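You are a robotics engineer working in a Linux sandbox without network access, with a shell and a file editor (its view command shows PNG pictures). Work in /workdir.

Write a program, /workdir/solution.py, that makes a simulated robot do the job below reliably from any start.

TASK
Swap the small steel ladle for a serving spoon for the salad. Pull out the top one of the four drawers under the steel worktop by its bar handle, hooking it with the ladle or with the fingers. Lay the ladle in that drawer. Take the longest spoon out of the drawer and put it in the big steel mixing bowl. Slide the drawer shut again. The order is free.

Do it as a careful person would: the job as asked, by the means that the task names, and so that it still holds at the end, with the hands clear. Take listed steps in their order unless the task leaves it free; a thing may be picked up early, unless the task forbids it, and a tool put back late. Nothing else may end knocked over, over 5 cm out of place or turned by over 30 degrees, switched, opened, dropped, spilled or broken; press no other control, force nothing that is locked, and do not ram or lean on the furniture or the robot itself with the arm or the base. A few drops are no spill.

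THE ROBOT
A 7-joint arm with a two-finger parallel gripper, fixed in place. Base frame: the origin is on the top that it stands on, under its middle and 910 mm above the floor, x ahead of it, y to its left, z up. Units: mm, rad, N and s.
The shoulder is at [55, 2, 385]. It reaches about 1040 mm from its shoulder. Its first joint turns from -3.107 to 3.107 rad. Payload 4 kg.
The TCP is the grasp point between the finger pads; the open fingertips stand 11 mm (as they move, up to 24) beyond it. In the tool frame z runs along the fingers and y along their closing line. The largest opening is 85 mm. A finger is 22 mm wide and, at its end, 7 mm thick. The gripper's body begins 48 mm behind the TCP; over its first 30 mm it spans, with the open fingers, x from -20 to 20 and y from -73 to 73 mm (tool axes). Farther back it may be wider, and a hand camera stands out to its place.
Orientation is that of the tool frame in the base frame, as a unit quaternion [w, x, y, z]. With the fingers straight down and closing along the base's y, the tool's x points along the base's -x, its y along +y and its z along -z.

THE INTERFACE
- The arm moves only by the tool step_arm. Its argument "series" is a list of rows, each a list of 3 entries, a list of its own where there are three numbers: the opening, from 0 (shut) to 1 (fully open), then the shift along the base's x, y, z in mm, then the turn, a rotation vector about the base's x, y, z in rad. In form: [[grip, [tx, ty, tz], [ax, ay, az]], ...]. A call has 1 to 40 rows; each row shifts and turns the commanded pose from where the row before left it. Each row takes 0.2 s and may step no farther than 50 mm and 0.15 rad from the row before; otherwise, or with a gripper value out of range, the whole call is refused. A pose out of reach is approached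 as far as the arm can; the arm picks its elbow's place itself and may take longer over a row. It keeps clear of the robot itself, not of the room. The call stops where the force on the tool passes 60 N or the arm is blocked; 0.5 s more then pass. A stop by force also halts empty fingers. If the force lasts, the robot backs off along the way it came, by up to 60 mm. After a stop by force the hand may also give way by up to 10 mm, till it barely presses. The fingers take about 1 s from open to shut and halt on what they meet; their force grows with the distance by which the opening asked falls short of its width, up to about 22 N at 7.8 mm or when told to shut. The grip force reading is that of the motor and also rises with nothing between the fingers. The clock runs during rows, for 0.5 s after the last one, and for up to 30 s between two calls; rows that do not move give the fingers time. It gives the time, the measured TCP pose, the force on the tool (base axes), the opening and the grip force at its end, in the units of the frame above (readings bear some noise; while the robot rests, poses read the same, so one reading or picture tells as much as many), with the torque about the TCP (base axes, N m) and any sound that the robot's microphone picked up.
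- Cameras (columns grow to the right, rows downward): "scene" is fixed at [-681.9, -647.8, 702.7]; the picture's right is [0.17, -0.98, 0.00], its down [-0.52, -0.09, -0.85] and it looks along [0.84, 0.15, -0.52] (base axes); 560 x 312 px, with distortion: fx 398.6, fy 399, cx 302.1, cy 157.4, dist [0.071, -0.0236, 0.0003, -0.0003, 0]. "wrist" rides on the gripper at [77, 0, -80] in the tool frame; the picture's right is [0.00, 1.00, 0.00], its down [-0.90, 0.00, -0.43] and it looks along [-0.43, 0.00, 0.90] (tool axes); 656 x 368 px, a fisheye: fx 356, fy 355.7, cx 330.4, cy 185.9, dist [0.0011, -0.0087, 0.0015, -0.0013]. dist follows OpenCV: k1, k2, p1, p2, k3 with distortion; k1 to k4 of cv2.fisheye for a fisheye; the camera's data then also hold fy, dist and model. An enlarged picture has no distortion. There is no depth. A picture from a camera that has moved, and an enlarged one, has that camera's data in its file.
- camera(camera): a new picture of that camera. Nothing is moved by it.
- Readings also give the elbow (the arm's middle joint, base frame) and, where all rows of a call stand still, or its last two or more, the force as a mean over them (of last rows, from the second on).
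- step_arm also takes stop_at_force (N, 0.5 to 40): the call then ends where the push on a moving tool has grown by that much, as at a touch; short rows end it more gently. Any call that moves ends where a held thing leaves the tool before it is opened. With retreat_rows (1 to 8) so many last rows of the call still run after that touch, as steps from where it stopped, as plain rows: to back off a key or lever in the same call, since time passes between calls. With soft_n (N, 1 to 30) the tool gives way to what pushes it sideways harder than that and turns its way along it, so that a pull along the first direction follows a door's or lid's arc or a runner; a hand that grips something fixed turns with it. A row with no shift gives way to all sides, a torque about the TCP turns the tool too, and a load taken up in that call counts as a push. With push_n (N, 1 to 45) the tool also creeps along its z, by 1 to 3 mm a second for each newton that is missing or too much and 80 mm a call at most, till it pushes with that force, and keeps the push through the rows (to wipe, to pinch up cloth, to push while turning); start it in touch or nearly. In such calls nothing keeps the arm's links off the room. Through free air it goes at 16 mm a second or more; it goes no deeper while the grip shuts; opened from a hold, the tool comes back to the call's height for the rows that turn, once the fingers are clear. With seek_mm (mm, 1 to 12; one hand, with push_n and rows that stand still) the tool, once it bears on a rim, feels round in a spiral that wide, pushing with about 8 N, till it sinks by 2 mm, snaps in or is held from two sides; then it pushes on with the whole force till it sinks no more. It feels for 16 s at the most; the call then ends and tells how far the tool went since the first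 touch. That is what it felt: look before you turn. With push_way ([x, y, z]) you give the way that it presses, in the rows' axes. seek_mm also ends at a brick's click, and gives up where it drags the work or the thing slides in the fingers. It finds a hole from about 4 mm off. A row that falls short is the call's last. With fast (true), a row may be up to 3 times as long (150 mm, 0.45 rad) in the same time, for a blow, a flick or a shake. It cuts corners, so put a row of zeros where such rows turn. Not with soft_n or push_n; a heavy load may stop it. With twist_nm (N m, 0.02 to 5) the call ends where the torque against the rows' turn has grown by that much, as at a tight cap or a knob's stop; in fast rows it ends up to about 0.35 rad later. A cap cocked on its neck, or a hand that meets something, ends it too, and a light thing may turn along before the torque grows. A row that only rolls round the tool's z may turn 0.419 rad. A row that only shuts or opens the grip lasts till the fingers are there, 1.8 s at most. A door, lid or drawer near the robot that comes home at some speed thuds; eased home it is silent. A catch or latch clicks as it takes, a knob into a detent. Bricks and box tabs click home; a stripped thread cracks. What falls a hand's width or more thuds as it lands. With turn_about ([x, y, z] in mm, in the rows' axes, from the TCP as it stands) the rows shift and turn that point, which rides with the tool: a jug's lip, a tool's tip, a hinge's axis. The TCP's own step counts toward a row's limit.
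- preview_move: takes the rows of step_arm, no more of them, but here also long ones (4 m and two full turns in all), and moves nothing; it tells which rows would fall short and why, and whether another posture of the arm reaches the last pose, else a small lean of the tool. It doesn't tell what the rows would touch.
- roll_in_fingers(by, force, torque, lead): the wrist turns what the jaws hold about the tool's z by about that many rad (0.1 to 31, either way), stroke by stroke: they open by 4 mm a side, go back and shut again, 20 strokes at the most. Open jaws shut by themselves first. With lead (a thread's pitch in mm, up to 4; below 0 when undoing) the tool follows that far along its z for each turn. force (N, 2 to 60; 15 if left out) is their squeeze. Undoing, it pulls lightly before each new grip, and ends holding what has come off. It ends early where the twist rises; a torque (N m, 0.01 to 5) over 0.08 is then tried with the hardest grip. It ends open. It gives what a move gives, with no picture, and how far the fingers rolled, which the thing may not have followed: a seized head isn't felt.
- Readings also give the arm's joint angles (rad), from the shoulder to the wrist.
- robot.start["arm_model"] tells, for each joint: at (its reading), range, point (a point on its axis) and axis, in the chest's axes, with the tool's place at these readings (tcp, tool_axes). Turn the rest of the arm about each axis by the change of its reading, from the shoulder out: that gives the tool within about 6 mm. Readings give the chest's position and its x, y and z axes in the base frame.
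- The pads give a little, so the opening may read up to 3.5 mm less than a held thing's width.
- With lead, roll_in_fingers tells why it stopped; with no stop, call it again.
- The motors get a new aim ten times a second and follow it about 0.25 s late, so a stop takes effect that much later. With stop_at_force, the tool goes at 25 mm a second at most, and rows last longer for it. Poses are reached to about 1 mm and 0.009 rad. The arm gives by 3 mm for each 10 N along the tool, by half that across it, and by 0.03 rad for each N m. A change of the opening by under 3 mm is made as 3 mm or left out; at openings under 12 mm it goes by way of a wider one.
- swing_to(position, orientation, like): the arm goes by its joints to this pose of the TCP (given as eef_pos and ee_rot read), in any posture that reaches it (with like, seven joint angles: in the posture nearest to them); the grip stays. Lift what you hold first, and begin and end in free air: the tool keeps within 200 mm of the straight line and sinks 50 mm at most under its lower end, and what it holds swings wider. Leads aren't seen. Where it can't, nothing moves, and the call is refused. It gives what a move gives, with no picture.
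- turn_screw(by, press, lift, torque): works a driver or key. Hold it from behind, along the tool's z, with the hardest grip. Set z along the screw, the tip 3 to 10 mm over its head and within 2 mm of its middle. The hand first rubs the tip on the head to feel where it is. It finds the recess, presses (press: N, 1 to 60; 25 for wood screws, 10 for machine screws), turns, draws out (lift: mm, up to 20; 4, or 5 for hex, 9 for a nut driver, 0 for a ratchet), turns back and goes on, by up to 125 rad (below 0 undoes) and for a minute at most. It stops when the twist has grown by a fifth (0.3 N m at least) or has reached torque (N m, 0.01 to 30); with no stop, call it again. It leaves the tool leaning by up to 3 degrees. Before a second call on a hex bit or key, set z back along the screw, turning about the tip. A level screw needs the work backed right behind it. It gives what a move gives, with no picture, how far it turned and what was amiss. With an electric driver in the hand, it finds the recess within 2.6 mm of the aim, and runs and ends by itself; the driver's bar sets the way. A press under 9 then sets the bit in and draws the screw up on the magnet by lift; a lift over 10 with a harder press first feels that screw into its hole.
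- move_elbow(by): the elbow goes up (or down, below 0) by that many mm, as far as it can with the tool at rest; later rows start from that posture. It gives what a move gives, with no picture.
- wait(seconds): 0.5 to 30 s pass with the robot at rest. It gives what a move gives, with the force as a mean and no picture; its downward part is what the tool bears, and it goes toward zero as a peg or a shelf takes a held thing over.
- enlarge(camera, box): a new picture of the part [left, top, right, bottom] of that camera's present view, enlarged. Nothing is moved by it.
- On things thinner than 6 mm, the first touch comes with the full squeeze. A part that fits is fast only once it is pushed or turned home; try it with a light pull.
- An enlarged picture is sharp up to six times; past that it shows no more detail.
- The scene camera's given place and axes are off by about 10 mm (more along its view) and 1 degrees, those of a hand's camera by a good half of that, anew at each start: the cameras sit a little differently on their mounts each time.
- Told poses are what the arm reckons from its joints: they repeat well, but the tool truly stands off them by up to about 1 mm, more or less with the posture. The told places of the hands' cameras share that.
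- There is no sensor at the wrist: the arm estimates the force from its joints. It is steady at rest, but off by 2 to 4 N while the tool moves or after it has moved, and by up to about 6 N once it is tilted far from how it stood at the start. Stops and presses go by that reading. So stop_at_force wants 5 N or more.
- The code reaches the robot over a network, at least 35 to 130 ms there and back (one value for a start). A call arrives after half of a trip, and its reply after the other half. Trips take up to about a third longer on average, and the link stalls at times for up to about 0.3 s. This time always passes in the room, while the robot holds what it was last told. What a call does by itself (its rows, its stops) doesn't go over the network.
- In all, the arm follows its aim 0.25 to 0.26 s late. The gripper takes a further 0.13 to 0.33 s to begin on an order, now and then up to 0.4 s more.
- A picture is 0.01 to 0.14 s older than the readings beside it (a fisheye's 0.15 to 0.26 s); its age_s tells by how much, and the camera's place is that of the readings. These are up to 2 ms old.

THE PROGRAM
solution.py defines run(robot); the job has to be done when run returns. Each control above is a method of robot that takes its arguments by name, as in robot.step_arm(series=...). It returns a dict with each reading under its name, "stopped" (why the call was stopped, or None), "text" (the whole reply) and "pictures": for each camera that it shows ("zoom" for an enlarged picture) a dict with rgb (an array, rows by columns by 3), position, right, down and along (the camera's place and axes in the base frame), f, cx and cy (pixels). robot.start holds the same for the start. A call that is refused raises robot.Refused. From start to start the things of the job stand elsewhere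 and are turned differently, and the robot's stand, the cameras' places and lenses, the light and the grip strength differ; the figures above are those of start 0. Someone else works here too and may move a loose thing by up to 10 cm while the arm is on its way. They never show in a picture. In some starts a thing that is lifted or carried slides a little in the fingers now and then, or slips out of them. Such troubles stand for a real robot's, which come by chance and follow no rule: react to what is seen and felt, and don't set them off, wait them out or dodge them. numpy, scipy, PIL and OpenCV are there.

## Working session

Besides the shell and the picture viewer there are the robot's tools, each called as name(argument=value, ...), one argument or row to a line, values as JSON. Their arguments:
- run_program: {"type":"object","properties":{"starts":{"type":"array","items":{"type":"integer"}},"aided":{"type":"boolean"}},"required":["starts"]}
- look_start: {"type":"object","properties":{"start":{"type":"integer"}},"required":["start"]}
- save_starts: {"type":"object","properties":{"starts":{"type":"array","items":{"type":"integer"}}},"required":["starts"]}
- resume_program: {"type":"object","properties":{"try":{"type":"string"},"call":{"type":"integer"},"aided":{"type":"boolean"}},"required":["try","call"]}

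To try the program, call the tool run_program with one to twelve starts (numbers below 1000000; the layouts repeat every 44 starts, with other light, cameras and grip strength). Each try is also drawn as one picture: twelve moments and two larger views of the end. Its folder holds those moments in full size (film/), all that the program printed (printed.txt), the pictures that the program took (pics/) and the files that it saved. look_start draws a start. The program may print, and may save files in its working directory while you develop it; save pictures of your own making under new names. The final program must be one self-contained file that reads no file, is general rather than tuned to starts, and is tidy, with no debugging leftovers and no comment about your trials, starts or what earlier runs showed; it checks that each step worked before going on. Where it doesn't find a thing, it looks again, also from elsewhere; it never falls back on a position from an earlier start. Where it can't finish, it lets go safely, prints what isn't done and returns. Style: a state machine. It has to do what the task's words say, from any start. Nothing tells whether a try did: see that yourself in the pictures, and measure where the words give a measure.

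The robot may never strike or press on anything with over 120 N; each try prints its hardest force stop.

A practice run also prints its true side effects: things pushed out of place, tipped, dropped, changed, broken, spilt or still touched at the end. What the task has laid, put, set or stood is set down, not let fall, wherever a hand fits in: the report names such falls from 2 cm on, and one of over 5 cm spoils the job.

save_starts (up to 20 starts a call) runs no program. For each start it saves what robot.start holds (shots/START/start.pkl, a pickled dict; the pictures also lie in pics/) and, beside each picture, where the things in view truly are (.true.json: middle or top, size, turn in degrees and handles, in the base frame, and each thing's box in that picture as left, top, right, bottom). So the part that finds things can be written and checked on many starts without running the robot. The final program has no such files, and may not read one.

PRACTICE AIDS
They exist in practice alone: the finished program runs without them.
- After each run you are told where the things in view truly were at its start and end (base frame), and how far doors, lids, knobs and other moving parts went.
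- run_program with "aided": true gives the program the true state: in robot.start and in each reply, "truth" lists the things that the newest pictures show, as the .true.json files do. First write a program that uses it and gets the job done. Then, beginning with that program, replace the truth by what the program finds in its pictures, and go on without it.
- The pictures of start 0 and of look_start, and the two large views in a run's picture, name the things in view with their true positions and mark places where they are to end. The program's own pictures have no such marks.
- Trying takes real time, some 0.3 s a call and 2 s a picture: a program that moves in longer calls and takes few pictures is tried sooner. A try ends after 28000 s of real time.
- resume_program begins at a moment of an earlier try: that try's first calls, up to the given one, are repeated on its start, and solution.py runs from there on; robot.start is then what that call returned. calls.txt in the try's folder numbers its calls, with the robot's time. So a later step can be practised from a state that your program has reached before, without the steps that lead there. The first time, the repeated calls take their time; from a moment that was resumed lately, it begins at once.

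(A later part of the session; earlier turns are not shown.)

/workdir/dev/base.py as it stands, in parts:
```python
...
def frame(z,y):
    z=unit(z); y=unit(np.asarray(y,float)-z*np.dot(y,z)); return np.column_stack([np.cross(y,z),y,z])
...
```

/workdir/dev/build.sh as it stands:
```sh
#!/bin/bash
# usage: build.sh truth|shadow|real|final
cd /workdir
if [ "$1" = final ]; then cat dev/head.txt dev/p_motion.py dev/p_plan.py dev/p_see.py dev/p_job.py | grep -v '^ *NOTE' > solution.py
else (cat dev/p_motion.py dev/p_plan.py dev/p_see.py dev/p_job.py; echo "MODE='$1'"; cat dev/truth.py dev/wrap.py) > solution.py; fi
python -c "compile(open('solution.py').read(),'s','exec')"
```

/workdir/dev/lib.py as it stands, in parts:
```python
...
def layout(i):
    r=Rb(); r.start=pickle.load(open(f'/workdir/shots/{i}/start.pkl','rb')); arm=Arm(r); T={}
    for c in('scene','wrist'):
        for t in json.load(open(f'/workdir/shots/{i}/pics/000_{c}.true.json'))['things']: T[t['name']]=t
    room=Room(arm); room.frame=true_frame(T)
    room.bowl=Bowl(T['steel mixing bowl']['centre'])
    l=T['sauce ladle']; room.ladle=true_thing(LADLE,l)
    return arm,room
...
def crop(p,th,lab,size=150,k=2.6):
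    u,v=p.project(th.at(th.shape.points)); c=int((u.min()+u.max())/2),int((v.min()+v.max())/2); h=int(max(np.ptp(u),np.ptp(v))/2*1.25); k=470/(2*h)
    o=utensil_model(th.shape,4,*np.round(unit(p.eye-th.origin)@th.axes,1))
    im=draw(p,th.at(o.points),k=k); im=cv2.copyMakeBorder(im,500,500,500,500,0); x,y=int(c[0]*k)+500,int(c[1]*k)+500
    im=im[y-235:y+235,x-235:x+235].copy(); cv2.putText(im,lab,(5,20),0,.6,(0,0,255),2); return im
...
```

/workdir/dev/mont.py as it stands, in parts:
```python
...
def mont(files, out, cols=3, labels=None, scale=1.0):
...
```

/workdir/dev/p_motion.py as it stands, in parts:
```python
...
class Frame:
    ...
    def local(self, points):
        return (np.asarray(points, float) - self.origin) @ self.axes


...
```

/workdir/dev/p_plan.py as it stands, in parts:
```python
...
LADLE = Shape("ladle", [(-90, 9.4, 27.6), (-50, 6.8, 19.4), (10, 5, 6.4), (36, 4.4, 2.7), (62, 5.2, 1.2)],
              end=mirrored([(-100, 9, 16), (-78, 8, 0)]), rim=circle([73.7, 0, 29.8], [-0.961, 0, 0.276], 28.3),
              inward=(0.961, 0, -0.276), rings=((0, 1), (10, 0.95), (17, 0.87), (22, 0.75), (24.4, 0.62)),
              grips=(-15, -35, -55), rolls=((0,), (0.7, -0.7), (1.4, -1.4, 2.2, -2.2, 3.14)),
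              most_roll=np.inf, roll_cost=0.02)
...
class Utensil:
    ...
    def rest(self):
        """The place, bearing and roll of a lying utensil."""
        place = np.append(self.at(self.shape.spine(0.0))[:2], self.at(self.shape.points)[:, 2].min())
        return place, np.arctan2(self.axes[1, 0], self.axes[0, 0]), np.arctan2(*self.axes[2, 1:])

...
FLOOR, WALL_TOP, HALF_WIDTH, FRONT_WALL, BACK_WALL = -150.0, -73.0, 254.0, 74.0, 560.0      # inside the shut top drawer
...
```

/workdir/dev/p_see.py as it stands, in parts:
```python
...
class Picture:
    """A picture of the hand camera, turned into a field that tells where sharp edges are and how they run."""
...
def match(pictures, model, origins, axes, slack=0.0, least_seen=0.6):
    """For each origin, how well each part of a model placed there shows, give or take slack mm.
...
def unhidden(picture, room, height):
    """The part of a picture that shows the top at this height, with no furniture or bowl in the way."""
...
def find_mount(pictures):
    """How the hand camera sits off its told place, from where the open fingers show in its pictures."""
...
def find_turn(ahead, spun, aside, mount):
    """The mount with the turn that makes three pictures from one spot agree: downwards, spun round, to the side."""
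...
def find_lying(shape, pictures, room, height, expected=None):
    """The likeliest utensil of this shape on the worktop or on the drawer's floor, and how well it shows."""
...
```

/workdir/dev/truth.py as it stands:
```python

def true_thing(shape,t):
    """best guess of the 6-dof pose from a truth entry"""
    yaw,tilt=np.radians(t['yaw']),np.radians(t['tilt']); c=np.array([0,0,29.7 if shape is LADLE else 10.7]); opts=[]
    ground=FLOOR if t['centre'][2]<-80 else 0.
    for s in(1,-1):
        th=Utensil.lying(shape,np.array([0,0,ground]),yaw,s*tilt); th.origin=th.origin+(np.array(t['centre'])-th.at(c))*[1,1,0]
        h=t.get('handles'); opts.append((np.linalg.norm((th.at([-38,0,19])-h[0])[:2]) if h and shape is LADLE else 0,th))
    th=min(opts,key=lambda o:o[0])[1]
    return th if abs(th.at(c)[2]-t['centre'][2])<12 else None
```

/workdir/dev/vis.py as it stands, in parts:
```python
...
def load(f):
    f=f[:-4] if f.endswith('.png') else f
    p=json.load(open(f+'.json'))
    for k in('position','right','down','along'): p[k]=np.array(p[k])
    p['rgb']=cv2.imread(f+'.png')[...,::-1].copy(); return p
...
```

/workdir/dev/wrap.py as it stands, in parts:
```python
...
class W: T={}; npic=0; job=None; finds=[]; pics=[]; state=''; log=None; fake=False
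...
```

View /workdir/runs/035_start460/film.png

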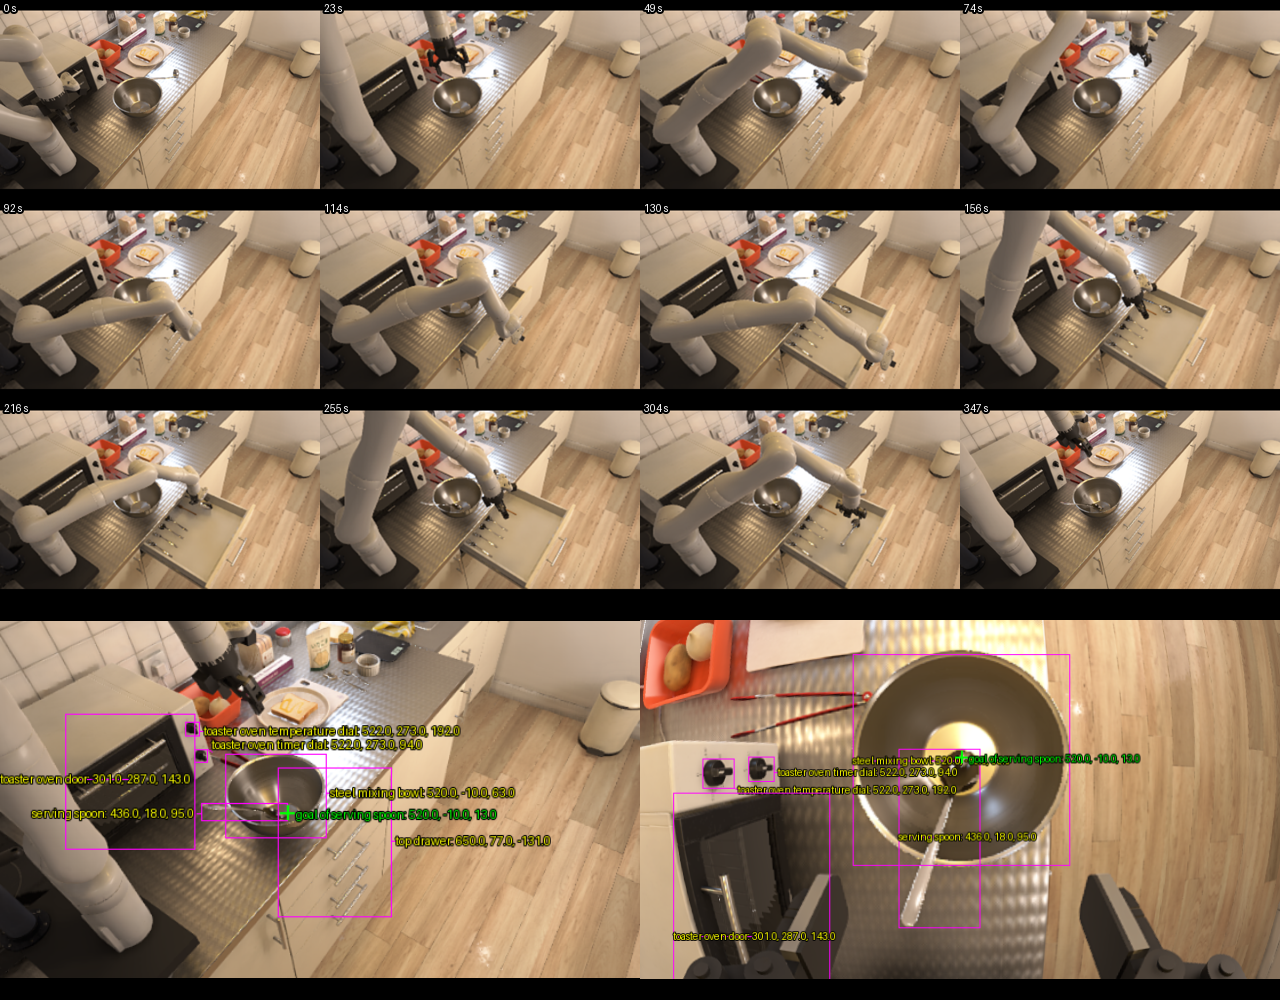

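```bash
cd /workdir; dev/build.sh final; awk 'length>120' solution.py; wc -l solution.py; head -30 solution.py; grep -n -i -E "NOTE\b|truth|open\(|pickle|debug|layout|trial" solution.py; grep -n -B4 -A2 "^# -----.* pictures" solution.py
```

```text
1698 solution.py
"""Swaps the small ladle on the worktop for the longest spoon in the top drawer.

A state machine (Job) finds the counter, the drawer, the bowl and the utensils by matching their outlines to
pictures of the hand camera. It opens the drawer by its bar, leans the spoon in the mixing bowl, lays the ladle on a
free part of the drawer's floor and shuts the drawer. Every state checks its result; after trouble the hand gets
clear, looks again and tries anew. Units are mm, rad and N; a tool pose is a place p and axes R in the base frame.
"""
import collections
import contextlib
import copy
import enum
import functools
import itertools

import cv2
import numpy as np
from scipy import ndimage, optimize
from scipy.spatial.transform import Rotation

UP = np.array([0.0, 0.0, 1.0])
FULL_OPENING = 85.0
EMPTY = 0.8                 # shut fingers that read less than this hold nothing
JOINT_AXES = (UP, (0, 1, 0), -UP, (0, 1, 0), -UP, (0, 1, 0), -UP)
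CAMERA_PLACE = np.array([77.0, 0.0, -80.2])
CAMERA_AXES = np.array([[0.0, -0.9025, -0.4307], [1.0, 0.0, 0.0], [0.0, -0.4307, 0.9025]])


class Trouble(Exception):
    """A step did not work."""

155:        self.note(robot.start)
157:    def note(self, reply):
234:            self.note(self.robot.step_arm(series=rows[first:first + 40], **options))
272:            self.note(self.robot.swing_to(position=p.tolist(), orientation=[w, x, y, z], like=joints.tolist()))
279:        self.note(self.robot.step_arm(series=[[self.grip, [0, 0, 0], [0, 0, 0]]]))
1321:        self.arm.note(self.robot.wait(seconds=0.5))
731-            return routes[-1][1]
732-    return next((route for margin, route in routes if np.all(margin > np.minimum(margins(ends) - 3, (10, 60)))), None)
733-
734-
735:# ---------------------------------------------------------------- pictures
736-
737-class Outline:
```

run_program(
  starts=[1000,1001,1002,1003,1004,1005,1006,1007,1008,1009,1010,1011],
)

```text
start 1000: the program ran to its end; ended at 319 s after 148 calls; force stops 0; side effects: none; picture: runs/036_start1000/film.png
truly, at the start (base frame, mm): top drawer middle [585.0, -405.0, -131.0], slid to 0.0 (shut 0.0, open 475.0); sauce ladle middle [560.0, -595.0, 30.0], turned -109.0 degrees; steel mixing bowl middle [340.0, -289.0, 63.0], turned 35.0 degrees
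truly, at the end (base frame, mm): top drawer middle [585.0, -405.0, -131.0], slid to 0.0 (shut 0.0, open 475.0); serving spoon middle [371.0, -234.0, 85.0], turned -119.0 degrees; steel mixing bowl middle [340.0, -289.0, 63.0], turned 35.0 degrees; toaster oven temperature dial middle [632.0, -176.0, 192.0], turned to 0.0 degrees (shut 0.0, open 270.0); toaster oven door middle [487.0, -10.0, 143.0], turned to -0.0 degrees (shut 0.0, open 88.0)
truly, parts that move: top drawer slides from 0 (shut) to 475 (open) mm: 0 at the start, 0 to 358.5 on the way, 0 at the end; toaster oven temperature dial turns from 0 (shut) to 270 (open) degrees: 0 at the start, 0 to 0 on the way, 0 at the end; toaster oven door turns from 0 (shut) to 88 (open) degrees: -0 at the start, -0 to -0 on the way, -0 at the end; toaster oven timer dial turns from 0 (shut) to 270 (open) degrees: 0 at the start, 0 to 0 on the way, 0 at the end; second drawer slides from 0 (shut) to 475 (open) mm: 0 at the start, 0 to 0 on the way, 0 at the end; third drawer slides from 0 (shut) to 475 (open) mm: 0 at the start, 0 to 0 on the way, 0 at the end; induction hob heat dial turns from 210 (shut) to 0 (open) degrees: 210 at the start, 210 to 210 on the way, 210 at the end
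Done.

start 1001: the program ran to its end; ended at 323 s after 150 calls; force stops 0; side effects: none; picture: runs/036_start1001/film.png
truly, at the start (base frame, mm): top drawer middle [299.0, 479.0, -131.0], slid to 0.0 (shut 0.0, open 475.0); sauce ladle middle [458.0, 584.0, 30.0], turned 61.0 degrees; steel mixing bowl middle [173.0, 225.0, 65.0], turned -144.0 degrees
truly, at the end (base frame, mm): top drawer middle [299.0, 478.0, -131.0], slid to 0.0 (shut 0.0, open 475.0); serving spoon middle [118.0, 260.0, 91.0], turned -25.0 degrees; steel mixing bowl middle [179.0, 235.0, 66.0], turned -146.0 degrees; toaster oven temperature dial middle [70.0, 526.0, 192.0], turned to 0.0 degrees (shut 0.0, open 270.0); toaster oven door middle [-96.0, 381.0, 143.0], turned to -0.0 degrees (shut 0.0, open 88.0)
truly, parts that move: top drawer slides from 0 (shut) to 475 (open) mm: 0 at the start, 0 to 465.7 on the way, 0 at the end; toaster oven temperature dial turns from 0 (shut) to 270 (open) degrees: 0 at the start, 0 to 0 on the way, 0 at the end; toaster oven timer dial turns from 0 (shut) to 270 (open) degrees: 0 at the start, 0 to 0 on the way, 0 at the end; toaster oven door turns from 0 (shut) to 88 (open) degrees: -0 at the start, -0 to -0 on the way, -0 at the end; second drawer slides from 0 (shut) to 475 (open) mm: 0 at the start, 0 to 0 on the way, 0 at the end; third drawer slides from 0 (shut) to 475 (open) mm: 0 at the start, 0 to 0 on the way, 0 at the end; induction hob heat dial turns from 210 (shut) to 0 (open) degrees: 210 at the start, 210 to 210 on the way, 210 at the end
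Done.

start 1002: the program ran to its end; ended at 339 s after 155 calls; force stops 0; side effects: none; picture: runs/036_start1002/film.png
truly, at the start (base frame, mm): top drawer middle [549.0, -370.0, -131.0], slid to 0.0 (shut 0.0, open 475.0); sauce ladle middle [593.0, -602.0, 30.0], turned 23.0 degrees; steel mixing bowl middle [333.0, -227.0, 63.0], turned 156.0 degrees
truly, at the end (base frame, mm): top drawer middle [549.0, -370.0, -131.0], slid to 0.0 (shut 0.0, open 475.0); serving spoon middle [353.0, -170.0, 84.0], turned -109.0 degrees; steel mixing bowl middle [333.0, -227.0, 63.0], turned 156.0 degrees; toaster oven temperature dial middle [597.0, -140.0, 192.0], turned to 0.0 degrees (shut 0.0, open 270.0); toaster oven door middle [451.0, 25.0, 143.0], turned to -0.0 degrees (shut 0.0, open 88.0)
truly, parts that move: top drawer slides from 0 (shut) to 475 (open) mm: 0 at the start, 0 to 399.9 on the way, 0 at the end; toaster oven temperature dial turns from 0 (shut) to 270 (open) degrees: 0 at the start, 0 to 0 on the way, 0 at the end; toaster oven door turns from 0 (shut) to 88 (open) degrees: -0 at the start, -0 to -0 on the way, -0 at the end; toaster oven timer dial turns from 0 (shut) to 270 (open) degrees: 0 at the start, 0 to 0 on the way, 0 at the end; second drawer slides from 0 (shut) to 475 (open) mm: 0 at the start, 0 to 0 on the way, 0 at the end; third drawer slides from 0 (shut) to 475 (open) mm: 0 at the start, 0 to 0 on the way, 0 at the end; induction hob heat dial turns from 210 (shut) to 0 (open) degrees: 210 at the start, 210 to 210 on the way, 210 at the end
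Done.

start 1003: the program ran to its end; ended at 372 s after 162 calls; force stops 0; side effects: none; picture: runs/036_start1003/film.png
truly, at the start (base frame, mm): top drawer middle [550.0, -127.0, -131.0], slid to 0.0 (shut 0.0, open 475.0); sauce ladle middle [455.0, 28.0, 30.0], turned -12.0 degrees; steel mixing bowl middle [853.0, -141.0, 63.0], turned 119.0 degrees
truly, at the end (base frame, mm): top drawer middle [550.0, -127.0, -131.0], slid to 0.0 (shut 0.0, open 475.0); serving spoon middle [899.0, -180.0, 84.0], turned 141.0 degrees; steel mixing bowl middle [853.0, -141.0, 63.0], turned 119.0 degrees; toaster oven temperature dial middle [678.0, -323.0, 192.0], turned to 0.0 degrees (shut 0.0, open 270.0); toaster oven door middle [899.0, -337.0, 143.0], turned to -0.0 degrees (shut 0.0, open 88.0); toaster oven timer dial middle [678.0, -323.0, 94.0], turned to 0.0 degrees (shut 0.0, open 270.0); tongs middle [600.0, -301.0, 15.0], turned -89.0 degrees
truly, parts that move: top drawer slides from 0 (shut) to 475 (open) mm: 0 at the start, 0 to 465.8 on the way, 0 at the end; toaster oven temperature dial turns from 0 (shut) to 270 (open) degrees: 0 at the start, 0 to 0 on the way, 0 at the end; toaster oven timer dial turns from 0 (shut) to 270 (open) degrees: 0 at the start, 0 to 0 on the way, 0 at the end; toaster oven door turns from 0 (shut) to 88 (open) degrees: -0 at the start, -0 to -0 on the way, -0 at the end; second drawer slides from 0 (shut) to 475 (open) mm: 0 at the start, 0 to 0 on the way, 0 at the end; third drawer slides from 0 (shut) to 475 (open) mm: 0 at the start, 0 to 0 on the way, 0 at the end; induction hob heat dial turns from 210 (shut) to 0 (open) degrees: 210 at the start, 210 to 210 on the way, 210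 at the end
Done.

start 1004: the program ran to its end; ended at 388 s after 176 calls; force stops 0; side effects: none; picture: runs/036_start1004/film.png
truly, at the start (base frame, mm): top drawer middle [650.0, 127.0, -131.0], slid to 0.0 (shut 0.0, open 475.0); sauce ladle middle [762.0, 57.0, 30.0], turned -141.0 degrees; steel mixing bowl middle [520.0, 40.0, 63.0], turned 0.0 degrees
truly, at the end (base frame, mm): top drawer middle [650.0, 127.0, -131.0], slid to 0.0 (shut 0.0, open 475.0); serving spoon middle [493.0, 101.0, 87.0], turned -72.0 degrees; steel mixing bowl middle [520.0, 40.0, 63.0], turned 0.0 degrees; toaster oven temperature dial middle [522.0, 323.0, 192.0], turned to 0.0 degrees (shut 0.0, open 270.0); toaster oven timer dial middle [522.0, 323.0, 94.0], turned to 0.0 degrees (shut 0.0, open 270.0); toaster oven door middle [301.0, 337.0, 143.0], turned to -0.0 degrees (shut 0.0, open 88.0)
truly, parts that move: top drawer slides from 0 (shut) to 475 (open) mm: 0 at the start, 0 to 454.7 on the way, 0 at the end; toaster oven temperature dial turns from 0 (shut) to 270 (open) degrees: 0 at the start, 0 to 0 on the way, 0 at the end; toaster oven door turns from 0 (shut) to 88 (open) degrees: -0 at the start, -0 to -0 on the way, -0 at the end; toaster oven timer dial turns from 0 (shut) to 270 (open) degrees: 0 at the start, 0 to 0 on the way, 0 at the end; second drawer slides from 0 (shut) to 475 (open) mm: 0 at the start, 0 to 0 on the way, 0 at the end; third drawer slides from 0 (shut) to 475 (open) mm: 0 at the start, 0 to 0 on the way, 0 at the end
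TAKE_LADLE: the ladle has left the fingers
Done.

start 1005: the program ran to its end; ended at 368 s after 158 calls; force stops 0; side effects: none; picture: runs/036_start1005/film.png
truly, at the start (base frame, mm): top drawer middle [750.0, 127.0, -131.0], slid to 0.0 (shut 0.0, open 475.0); sauce ladle middle [959.0, 45.0, 30.0], turned 150.0 degrees; steel mixing bowl middle [448.0, 31.0, 63.0], turned -79.0 degrees; toaster oven temperature dial middle [622.0, 323.0, 192.0], turned to 0.0 degrees (shut 0.0, open 270.0); toaster oven door middle [401.0, 337.0, 143.0], turned to -0.0 degrees (shut 0.0, open 88.0); toaster oven timer dial middle [622.0, 323.0, 94.0], turned to 0.0 degrees (shut 0.0, open 270.0); toaster oven middle [440.0, 497.0, 130.0], turned 0.0 degrees
truly, at the end (base frame, mm): top drawer middle [750.0, 127.0, -131.0], slid to -0.0 (shut 0.0, open 475.0); serving spoon middle [439.0, 86.0, 83.0], turned -80.0 degrees; steel mixing bowl middle [448.0, 31.0, 63.0], turned -79.0 degrees; toaster oven door middle [401.0, 337.0, 143.0], turned to -0.0 degrees (shut 0.0, open 88.0); toaster oven temperature dial middle [622.0, 323.0, 192.0], turned to 0.0 degrees (shut 0.0, open 270.0)
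truly, parts that move: top drawer slides from 0 (shut) to 475 (open) mm: 0 at the start, 0 to 370.8 on the way, -0 at the end; toaster oven temperature dial turns from 0 (shut) to 270 (open) degrees: 0 at the start, 0 to 0 on the way, 0 at the end; toaster oven door turns from 0 (shut) to 88 (open) degrees: -0 at the start, -0 to -0 on the way, -0 at the end; toaster oven timer dial turns from 0 (shut) to 270 (open) degrees: 0 at the start, 0 to 0 on the way, 0 at the end; second drawer slides from 0 (shut) to 475 (open) mm: 0 at the start, 0 to 0 on the way, 0 at the end; third drawer slides from 0 (shut) to 475 (open) mm: 0 at the start, 0 to 0 on the way, 0 at the end; induction hob heat dial turns from 210 (shut) to 0 (open) degrees: 210 at the start, 210 to 210 on the way, 210 at the end
Done.

start 1006: the program ran to its end; ended at 353 s after 160 calls; force stops 0; side effects: none; picture: runs/036_start1006/film.png
truly, at the start (base frame, mm): top drawer middle [479.0, -370.0, -131.0], slid to 0.0 (shut 0.0, open 475.0); sauce ladle middle [575.0, -636.0, 30.0], turned 157.0 degrees; steel mixing bowl middle [268.0, -231.0, 63.0], turned -42.0 degrees; toaster oven door middle [381.0, 25.0, 143.0], turned to -0.0 degrees (shut 0.0, open 88.0); toaster oven temperature dial middle [526.0, -141.0, 192.0], turned to 0.0 degrees (shut 0.0, open 270.0)
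truly, at the end (base frame, mm): top drawer middle [479.0, -370.0, -131.0], slid to 0.0 (shut 0.0, open 475.0); serving spoon middle [301.0, -178.0, 85.0], turned -118.0 degrees; steel mixing bowl middle [268.0, -231.0, 63.0], turned -42.0 degrees; toaster oven temperature dial middle [526.0, -141.0, 192.0], turned to 0.0 degrees (shut 0.0, open 270.0); toaster oven door middle [381.0, 25.0, 143.0], turned to -0.0 degrees (shut 0.0, open 88.0)
truly, parts that move: top drawer slides from 0 (shut) to 475 (open) mm: 0 at the start, 0 to 382.7 on the way, 0 at the end; toaster oven door turns from 0 (shut) to 88 (open) degrees: -0 at the start, -0 to -0 on the way, -0 at the end; toaster oven temperature dial turns from 0 (shut) to 270 (open) degrees: 0 at the start, 0 to 0 on the way, 0 at the end; toaster oven timer dial turns from 0 (shut) to 270 (open) degrees: 0 at the start, 0 to 0 on the way, 0 at the end; second drawer slides from 0 (shut) to 475 (open) mm: 0 at the start, 0 to 0 on the way, 0 at the end; third drawer slides from 0 (shut) to 475 (open) mm: 0 at the start, 0 to 0 on the way, 0 at the end; induction hob heat dial turns from 210 (shut) to 0 (open) degrees: 210 at the start, 210 to 210 on the way, 210 at the end
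Done.

start 1007: the program ran to its end; ended at 366 s after 161 calls; force stops 0; side effects: none; picture: runs/036_start1007/film.png
truly, at the start (base frame, mm): top drawer middle [550.0, -127.0, -131.0], slid to 0.0 (shut 0.0, open 475.0); sauce ladle middle [295.0, -45.0, 30.0], turned -112.0 degrees; steel mixing bowl middle [680.0, -40.0, 63.0], turned 180.0 degrees
truly, at the end (base frame, mm): top drawer middle [550.0, -127.0, -131.0], slid to 0.0 (shut 0.0, open 475.0); serving spoon middle [680.0, -101.0, 85.0], turned 90.0 degrees; steel mixing bowl middle [680.0, -40.0, 63.0], turned 180.0 degrees; toaster oven temperature dial middle [678.0, -323.0, 192.0], turned to 0.0 degrees (shut 0.0, open 270.0); toaster oven timer dial middle [678.0, -323.0, 94.0], turned to 0.0 degrees (shut 0.0, open 270.0)
truly, parts that move: top drawer slides from 0 (shut) to 475 (open) mm: 0 at the start, 0 to 464 on the way, 0 at the end; toaster oven temperature dial turns from 0 (shut) to 270 (open) degrees: 0 at the start, 0 to 0 on the way, 0 at the end; toaster oven timer dial turns from 0 (shut) to 270 (open) degrees: 0 at the start, 0 to 0 on the way, 0 at the end; toaster oven door turns from 0 (shut) to 88 (open) degrees: -0 at the start, -0 to -0 on the way, -0 at the end; second drawer slides from 0 (shut) to 475 (open) mm: 0 at the start, 0 to 0 on the way, 0 at the end; third drawer slides from 0 (shut) to 475 (open) mm: 0 at the start, 0 to 0 on the way, 0 at the end
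Done.

start 1008: the program ran to its end; ended at 363 s after 161 calls; force stops 0; side effects: none; picture: runs/036_start1008/film.png
truly, at the start (base frame, mm): top drawer middle [650.0, 127.0, -131.0], slid to 0.0 (shut 0.0, open 475.0); sauce ladle middle [853.0, 20.0, 30.0], turned -97.0 degrees; steel mixing bowl middle [520.0, 40.0, 63.0], turned 0.0 degrees
truly, at the end (base frame, mm): top drawer middle [650.0, 127.0, -131.0], slid to 0.0 (shut 0.0, open 475.0); serving spoon middle [487.0, 93.0, 85.0], turned -58.0 degrees; steel mixing bowl middle [520.0, 40.0, 63.0], turned 0.0 degrees; toaster oven temperature dial middle [522.0, 323.0, 192.0], turned to 0.0 degrees (shut 0.0, open 270.0)
truly, parts that move: top drawer slides from 0 (shut) to 475 (open) mm: 0 at the start, 0 to 456.6 on the way, 0 at the end; toaster oven temperature dial turns from 0 (shut) to 270 (open) degrees: 0 at the start, 0 to 0 on the way, 0 at the end; toaster oven door turns from 0 (shut) to 88 (open) degrees: -0 at the start, -0 to -0 on the way, -0 at the end; toaster oven timer dial turns from 0 (shut) to 270 (open) degrees: 0 at the start, 0 to 0 on the way, 0 at the end; second drawer slides from 0 (shut) to 475 (open) mm: 0 at the start, 0 to 0 on the way, 0 at the end; third drawer slides from 0 (shut) to 475 (open) mm: 0 at the start, 0 to 0 on the way, 0 at the end
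Done.

start 1009: the program ran to its end; ended at 376 s after 159 calls; force stops 0; side effects: none; picture: runs/036_start1009/film.png
truly, at the start (base frame, mm): top drawer middle [370.0, 549.0, -131.0], slid to 0.0 (shut 0.0, open 475.0); sauce ladle middle [615.0, 614.0, 30.0], turned -63.0 degrees; steel mixing bowl middle [330.0, 329.0, 63.0], turned -138.0 degrees
truly, at the end (base frame, mm): top drawer middle [370.0, 549.0, -131.0], slid to 0.0 (shut 0.0, open 475.0); serving spoon middle [276.0, 360.0, 85.0], turned -29.0 degrees; steel mixing bowl middle [330.0, 329.0, 63.0], turned -138.0 degrees; toaster oven temperature dial middle [141.0, 597.0, 192.0], turned to 0.0 degrees (shut 0.0, open 270.0); toaster oven door middle [-25.0, 451.0, 143.0], turned to -0.0 degrees (shut 0.0, open 88.0)
truly, parts that move: top drawer slides from 0 (shut) to 475 (open) mm: 0 at the start, 0 to 467.4 on the way, 0 at the end; toaster oven temperature dial turns from 0 (shut) to 270 (open) degrees: 0 at the start, 0 to 0 on the way, 0 at the end; toaster oven door turns from 0 (shut) to 88 (open) degrees: -0 at the start, -0 to -0 on the way, -0 at the end; toaster oven timer dial turns from 0 (shut) to 270 (open) degrees: 0 at the start, 0 to 0 on the way, 0 at the end; second drawer slides from 0 (shut) to 475 (open) mm: 0 at the start, 0 to 0 on the way, 0 at the end; third drawer slides from 0 (shut) to 475 (open) mm: 0 at the start, 0 to 0 on the way, 0 at the end
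Done.

start 1010: the program ran to its end; ended at 1596 s after 517 calls; force stops 0; side effects: none; picture: runs/036_start1010/film.png
truly, at the start (base frame, mm): top drawer middle [550.0, -127.0, -131.0], slid to 0.0 (shut 0.0, open 475.0); sauce ladle middle [415.0, -97.0, 30.0], turned 11.0 degrees; steel mixing bowl middle [818.0, -151.0, 63.0], turned -14.0 degrees
truly, at the end (base frame, mm): top drawer middle [550.0, -127.0, -131.0], slid to 0.0 (shut 0.0, open 475.0); serving spoon middle [875.0, -132.0, 84.0], turned -159.0 degrees; steel mixing bowl middle [818.0, -151.0, 63.0], turned -14.0 degrees; toaster oven temperature dial middle [678.0, -323.0, 192.0], turned to 0.0 degrees (shut 0.0, open 270.0); toaster oven door middle [899.0, -337.0, 143.0], turned to -0.0 degrees (shut 0.0, open 88.0); toaster oven timer dial middle [678.0, -323.0, 94.0], turned to 0.0 degrees (shut 0.0, open 270.0)
truly, parts that move: top drawer slides from 0 (shut) to 475 (open) mm: 0 at the start, 0 to 465.4 on the way, 0 at the end; toaster oven temperature dial turns from 0 (shut) to 270 (open) degrees: 0 at the start, 0 to 0 on the way, 0 at the end; toaster oven timer dial turns from 0 (shut) to 270 (open) degrees: 0 at the start, 0 to 0 on the way, 0 at the end; toaster oven door turns from 0 (shut) to 88 (open) degrees: -0 at the start, -0 to -0 on the way, -0 at the end; second drawer slides from 0 (shut) to 475 (open) mm: 0 at the start, 0 to 0 on the way, 0 at the end; third drawer slides from 0 (shut) to 475 (open) mm: 0 at the start, 0 to 0 on the way, 0 at the end; induction hob heat dial turns from 210 (shut) to 0 (open) degrees: 210 at the start, 210 to 210 on the way, 210 at the end
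LAY_LADLE: the ladle has left the fingers
TAKE_LADLE: the ladle has left the fingers
TAKE_LADLE: the ladle is not to be seen
LAY_LADLE: the ladle is not to be seen in the drawer
LAY_LADLE: the ladle is not to be seen in the drawer
Done.

start 1011: the program ran to its end; ended at 327 s after 148 calls; force stops 0; side effects: none; picture: runs/036_start1011/film.png
truly, at the start (base frame, mm): top drawer middle [370.0, 549.0, -131.0], slid to 0.0 (shut 0.0, open 475.0); sauce ladle middle [646.0, 635.0, 30.0], turned -108.0 degrees; steel mixing bowl middle [221.0, 329.0, 63.0], turned -66.0 degrees
truly, at the end (base frame, mm): top drawer middle [370.0, 549.0, -131.0], slid to 0.0 (shut 0.0, open 475.0); serving spoon middle [158.0, 352.0, 87.0], turned -19.0 degrees; steel mixing bowl middle [221.0, 329.0, 63.0], turned -66.0 degrees; toaster oven temperature dial middle [141.0, 597.0, 192.0], turned to 0.0 degrees (shut 0.0, open 270.0); toaster oven door middle [-25.0, 451.0, 143.0], turned to -0.0 degrees (shut 0.0, open 88.0); toaster oven timer dial middle [141.0, 597.0, 94.0], turned to 0.0 degrees (shut 0.0, open 270.0)
truly, parts that move: top drawer slides from 0 (shut) to 475 (open) mm: 0 at the start, 0 to 466.9 on the way, 0 at the end; toaster oven temperature dial turns from 0 (shut) to 270 (open) degrees: 0 at the start, 0 to 0 on the way, 0 at the end; toaster oven door turns from 0 (shut) to 88 (open) degrees: -0 at the start, -0 to -0 on the way, -0 at the end; toaster oven timer dial turns from 0 (shut) to 270 (open) degrees: 0 at the start, 0 to 0 on the way, 0 at the end; second drawer slides from 0 (shut) to 475 (open) mm: 0 at the start, 0 to 0 on the way, 0 at the end; third drawer slides from 0 (shut) to 475 (open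) mm: 0 at the start, 0 to 0 on the way, 0 at the end; induction hob heat dial turns from 210 (shut) to 0 (open) degrees: 210 at the start, 210 to 210 on the way, 210 at the end
Done.
```

View /workdir/runs/036_start1010/film.png

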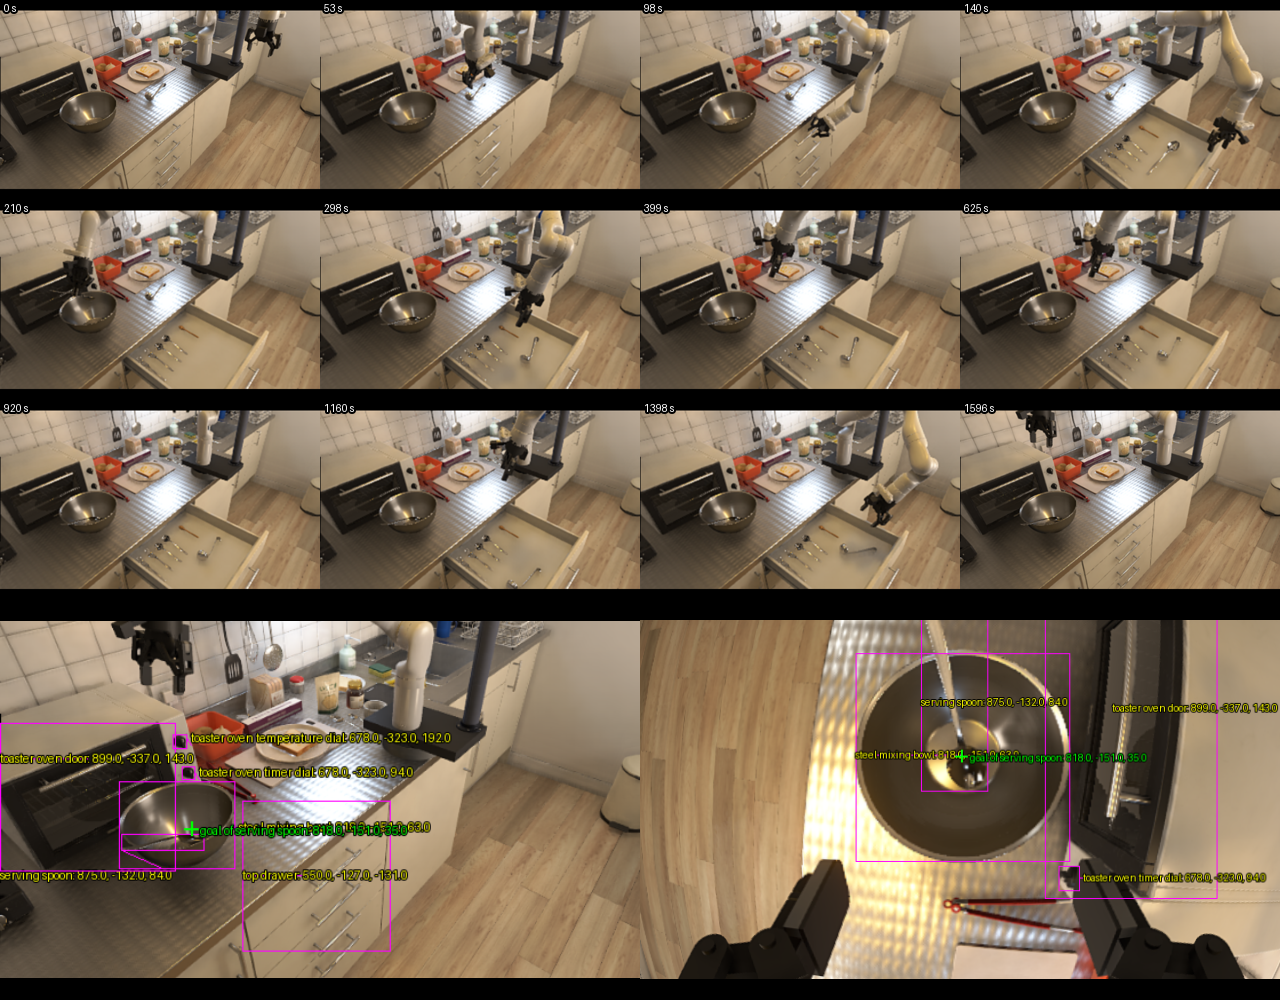

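```bash
cd /workdir; cp solution.py dev/final_036.py; ls runs/036_start1010/pics/*.png | xargs -n1 basename | tr '\n' ' '; echo; head -5 runs/036_start1010/calls.txt; ls runs/036_start1010 runs/036_start1010/film; cat dev/mont.py
```

```text
000_scene.png 000_wrist.png 005_wrist.png 008_wrist.png 012_wrist.png 017_wrist.png 021_wrist.png 026_wrist.png 033_zoom.png 039_zoom.png 044_zoom.png 065_zoom.png 083_zoom.png 088_zoom.png 091_zoom.png 096_zoom.png 101_zoom.png 104_zoom.png 119_wrist.png 123_wrist.png 131_zoom.png 137_zoom.png 141_zoom.png 146_zoom.png 165_zoom.png 170_zoom.png 174_zoom.png 179_zoom.png 183_zoom.png 188_zoom.png 192_zoom.png 197_zoom.png 202_zoom.png 206_zoom.png 211_zoom.png 216_zoom.png 221_zoom.png 224_zoom.png 228_zoom.png 242_zoom.png 247_zoom.png 250_zoom.png 253_zoom.png 257_zoom.png 262_zoom.png 266_zoom.png 270_zoom.png 275_zoom.png 279_zoom.png 284_zoom.png 289_zoom.png 293_zoom.png 298_zoom.png 301_zoom.png 304_zoom.png 311_zoom.png 315_zoom.png 318_zoom.png 321_zoom.png 325_zoom.png 330_zoom.png 333_zoom.png 337_zoom.png 341_zoom.png 345_zoom.png 349_zoom.png 355_zoom.png 364_zoom.png 367_zoom.png 386_zoom.png 389_zoom.png 393_zoom.png 397_zoom.png 400_zoom.png 403_zoom.png 407_zoom.png 415_zoom.png 419_zoom.png 422_zoom.png 425_zoom.png 429_zoom.png 432_zoom.png 437_zoom.png 441_zoom.png 445_zoom.png 449_zoom.png 454_zoom.png 459_zoom.png 463_zoom.png 466_zoom.png 470_zoom.png 488_zoom.png 491_zoom.png 495_zoom.png 498_zoom.png 503_zoom.png 506_zoom.png 510_zoom.png 517_zoom.png 521_zoom.png 524_zoom.png 528_zoom.png 533_zoom.png 536_zoom.png 552_zoom.png 556_zoom.png 568_zoom.png 572_zoom.png 
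1 3.6 s swing_to
2 7.2 s swing_to
3 8.2 s wait
4 8.2 s camera
5 10.7 s swing_to
runs/036_start1010:
calls.txt
film
film.png
pics
printed.txt
solution.py

runs/036_start1010/film:
00_0s.png
01_53s.png
02_98s.png
03_140s.png
04_210s.png
05_298s.png
06_399s.png
07_625s.png
08_920s.png
09_1160s.png
10_1398s.png
11_1596s.png
import sys, cv2, numpy as np
def mont(files, out, cols=3, labels=None, scale=1.0):
    ims=[cv2.imread(f) if isinstance(f,str) else f for f in files]
    ims=[cv2.resize(i,None,fx=scale,fy=scale,interpolation=cv2.INTER_AREA if scale<1 else cv2.INTER_CUBIC) if scale!=1 else i for i in ims]
    h=max(i.shape[0] for i in ims); w=max(i.shape[1] for i in ims)
    rows=(len(ims)+cols-1)//cols
    M=np.zeros((rows*h,cols*w,3),np.uint8)
    for k,i in enumerate(ims):
        i=i.copy()
        if i.ndim==2: i=cv2.cvtColor(i,cv2.COLOR_GRAY2BGR)
        if labels: cv2.putText(i,str(labels[k]),(4,16),0,0.55,(0,0,255),2)
        M[(k//cols)*h:(k//cols)*h+i.shape[0],(k%cols)*w:(k%cols)*w+i.shape[1]]=i
    cv2.imwrite(out,M)
if __name__=='__main__':
    mont(sys.argv[3:],sys.argv[1],int(sys.argv[2]),[f.split('/')[-1][:-4] for f in sys.argv[3:]])
```

```bash
cd /workdir/runs/036_start1010/pics; python - <<'E'
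import sys; sys.path.insert(0,'/workdir/dev')
from mont import mont
n=[146,165,170,174,179,183,228,242,247,250,253,257,364,367,386,389,393,397,470,488,491,495,536,552]
mont([f'{i:03d}_zoom.png' for i in n],'/workdir/dev/m.png',6,n,.55)
E
```

```text
(no output)
```

View /workdir/dev/m.png

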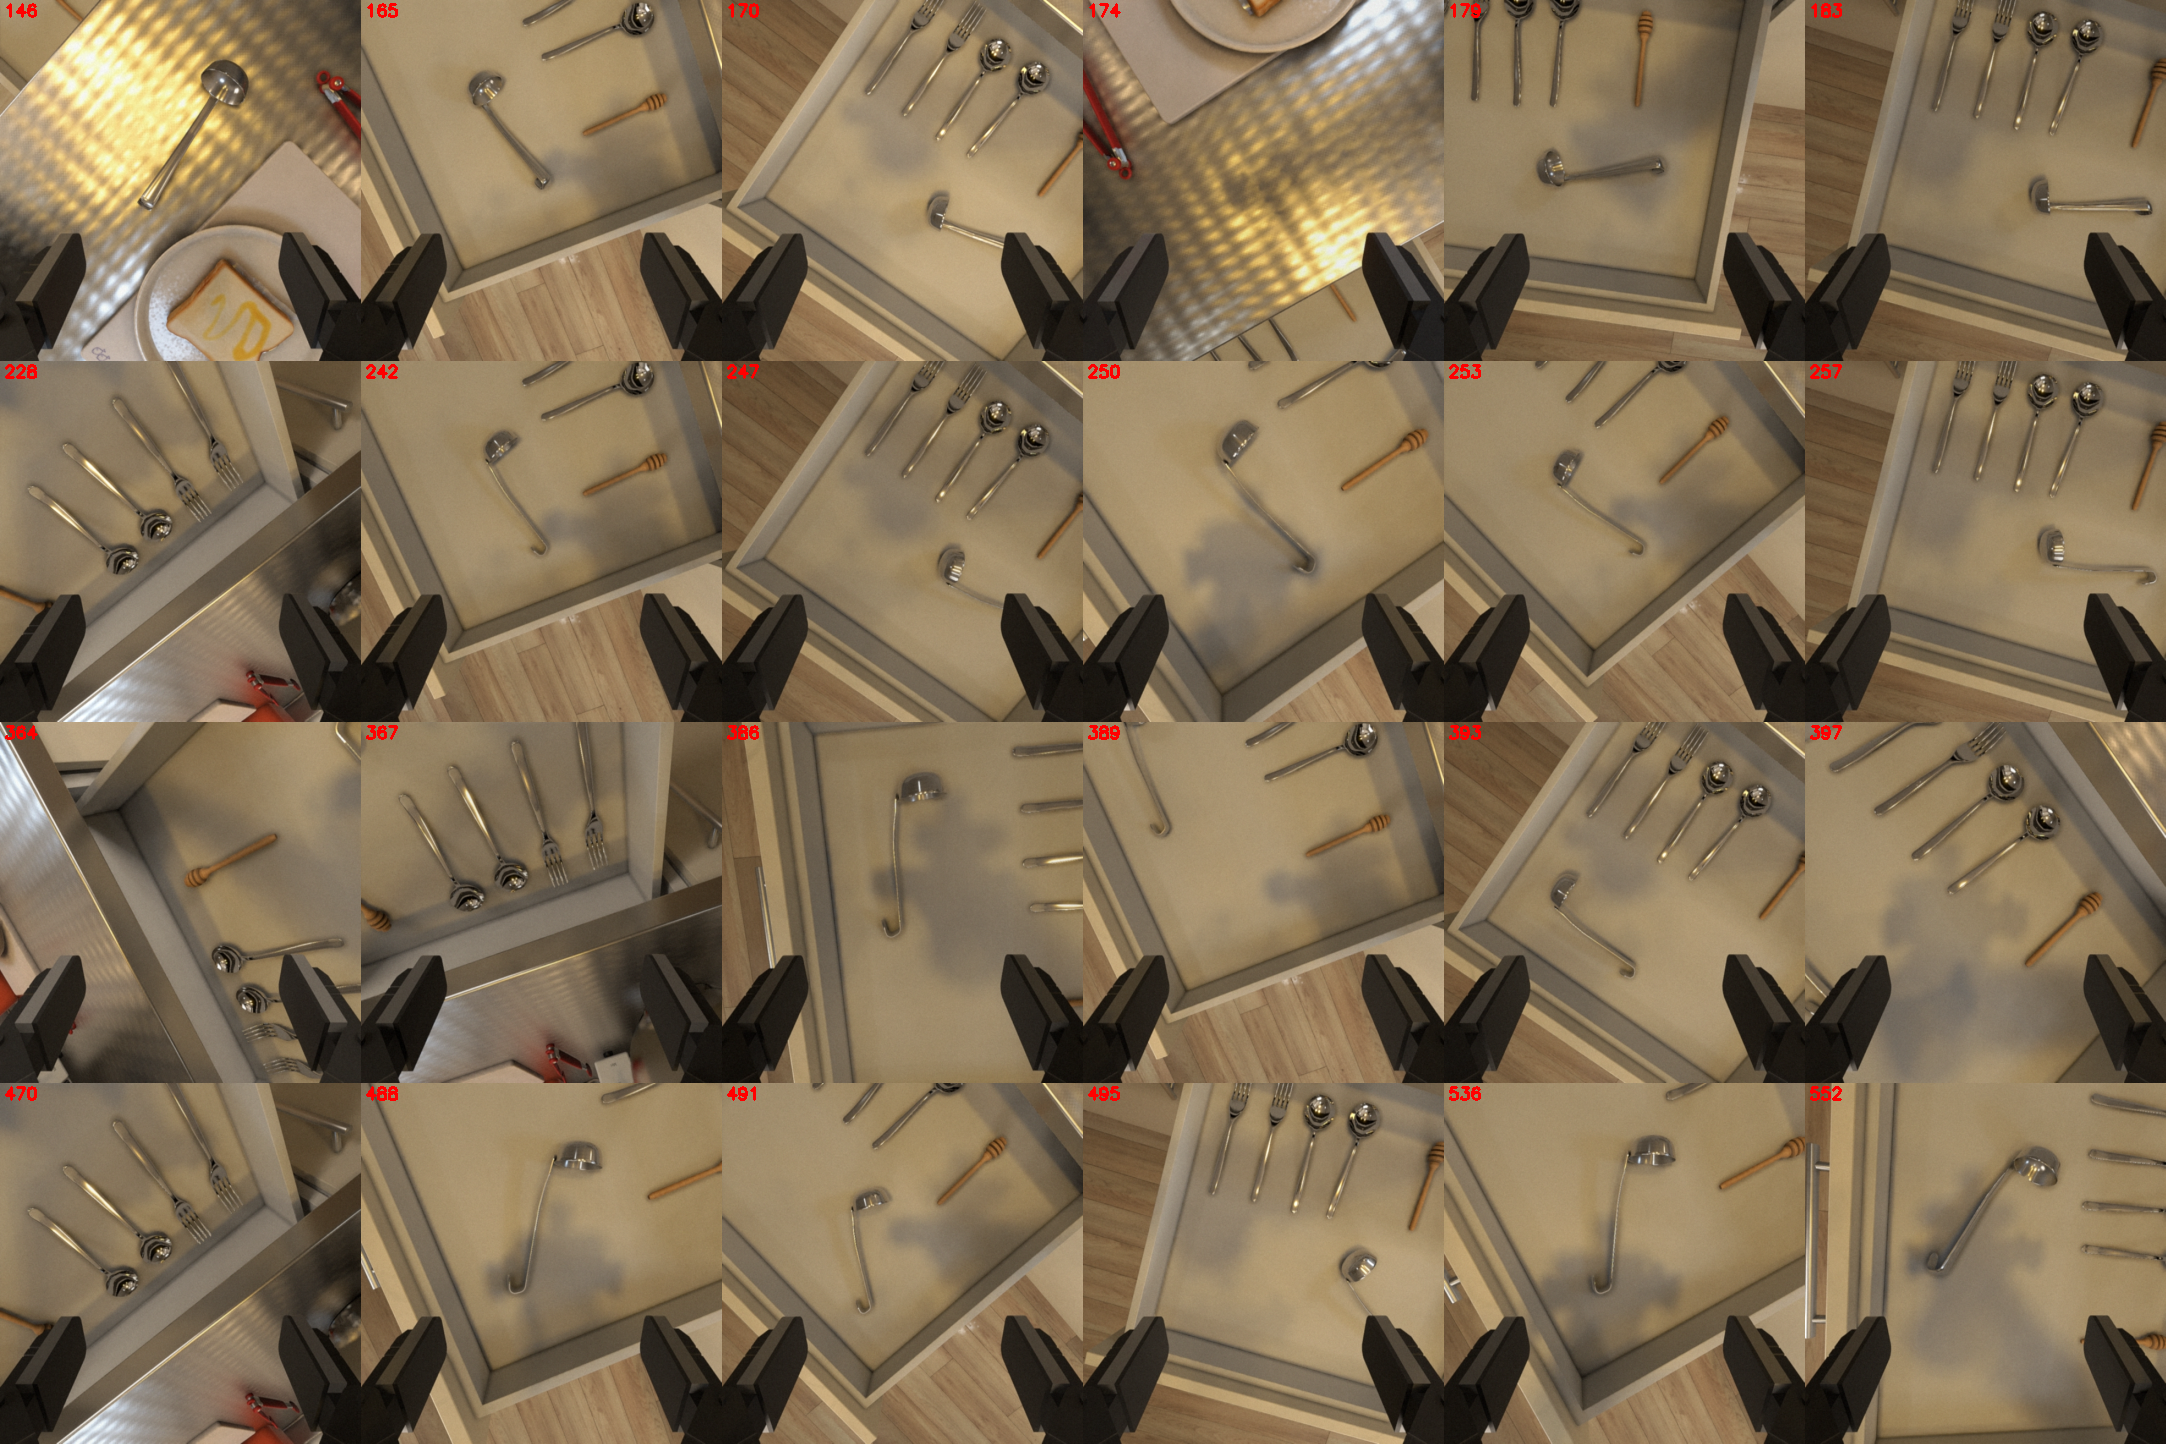

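```bash
cd /workdir; export OMP_NUM_THREADS=1; cat > dev/plain.py <<'E'
"""replays of tries that saved no finds"""
exec(open('/workdir/dev/lib.py').read())
class Plain:
    def __init__(s,r,pulled):
        s.dir=sorted(glob.glob(f'/workdir/runs/*{r}'))[-1]; s.start=int(s.dir.split('start')[1]); s.arm,s.room=layout(s.start%44); s.room.pulled=pulled
        f=f'/tmp/mount{s.start}.pkl'; W=sorted(glob.glob(s.dir+'/pics/*wrist.png'))
        if not os.path.exists(f):
            shots=[s.data(x) for x in W[1:6]]; m=find_mount([Picture(x,np.zeros(6),None) for x in shots[:3]+[s.data(W[0])]])
            *down,aside,spun=(Picture(x,m,85.) for x in shots); m=find_turn(down[-1],spun,aside,m); pickle.dump(m,open(f,'wb'))
        s.mount=pickle.load(open(f,'rb'))
    def data(s,f): return {k:v for k,v in load(f).items() if v is not None}
    def pic(s,n): return Picture(s.data(glob.glob(s.dir+f'/pics/{n:03d}_*.png')[0]),s.mount,85.)
def parts(p,room,z,g): return match([unhidden(p,room,z)],functools.partial(utensil_model,g.shape,7.),g.origin,g.axes,1.)[0]
E
cat > /tmp/a.py <<'E'
exec(open('/workdir/dev/plain.py').read())
R=Plain('036_start1010',464.); print(R.mount.round(3)); ims=[]
for n in (165,179,183,242,250,253,257,386,393,488,536,552):
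    p=R.pic(n); g,q=find_lying(LADLE,[p],R.room,FLOOR); pa=parts(p,R.room,FLOOR,g)
    print(n,round(q,2),round(g.rest()[2],2),pa.round(2),R.room.frame.local(g.origin).round(),flush=True)
    ims.append(crop(p,g,f'{n} {q:.2f} r{g.rest()[2]:.1f}'))
mont(ims,'/workdir/dev/m.png',4)
E
timeout 570 python /tmp/a.py
```

```text
[ 8.120e-01  2.001e+00 -5.535e+00  1.000e-03 -4.000e-03  7.000e-03]
165 0.49 0.69 [ 0.54  0.68  0.47  0.47 -0.02] [  77. -240. -145.]
179 0.41 0.65 [0.43 0.42 0.43 0.49 0.01] [  77. -242. -146.]
183 0.45 0.77 [0.6  0.74 0.42 0.35 0.  ] [  78. -241. -144.]
242 0.41 -0.02 [0.43 0.71 0.39 0.33 0.02] [ -17.  -69. -151.]
250 0.39 1.57 [ 0.41  0.53  0.38  0.43 -0.02] [  87. -238. -130.]
253 0.4 2.22 [ 0.46  0.45  0.44  0.45 -0.03] [  90. -232. -115.]
257 0.39 1.78 [ 0.56  0.41  0.5   0.31 -0.01] [  82. -241. -125.]
386 0.31 1.79 [0.48 0.67 0.27 0.25 0.  ] [ -93. -316. -124.]
393 0.39 1.79 [ 0.72  0.66  0.52  0.05 -0.  ] [ -96. -318. -124.]
488 0.41 1.5 [0.81 0.82 0.34 0.33 0.06] [  83. -274. -130.]
536 0.48 1.45 [ 0.85  0.8   0.44  0.36 -0.02] [  82. -273. -132.]
552 0.45 0.8 [0.54 0.6  0.37 0.51 0.  ] [ -60. -290. -143.]
```

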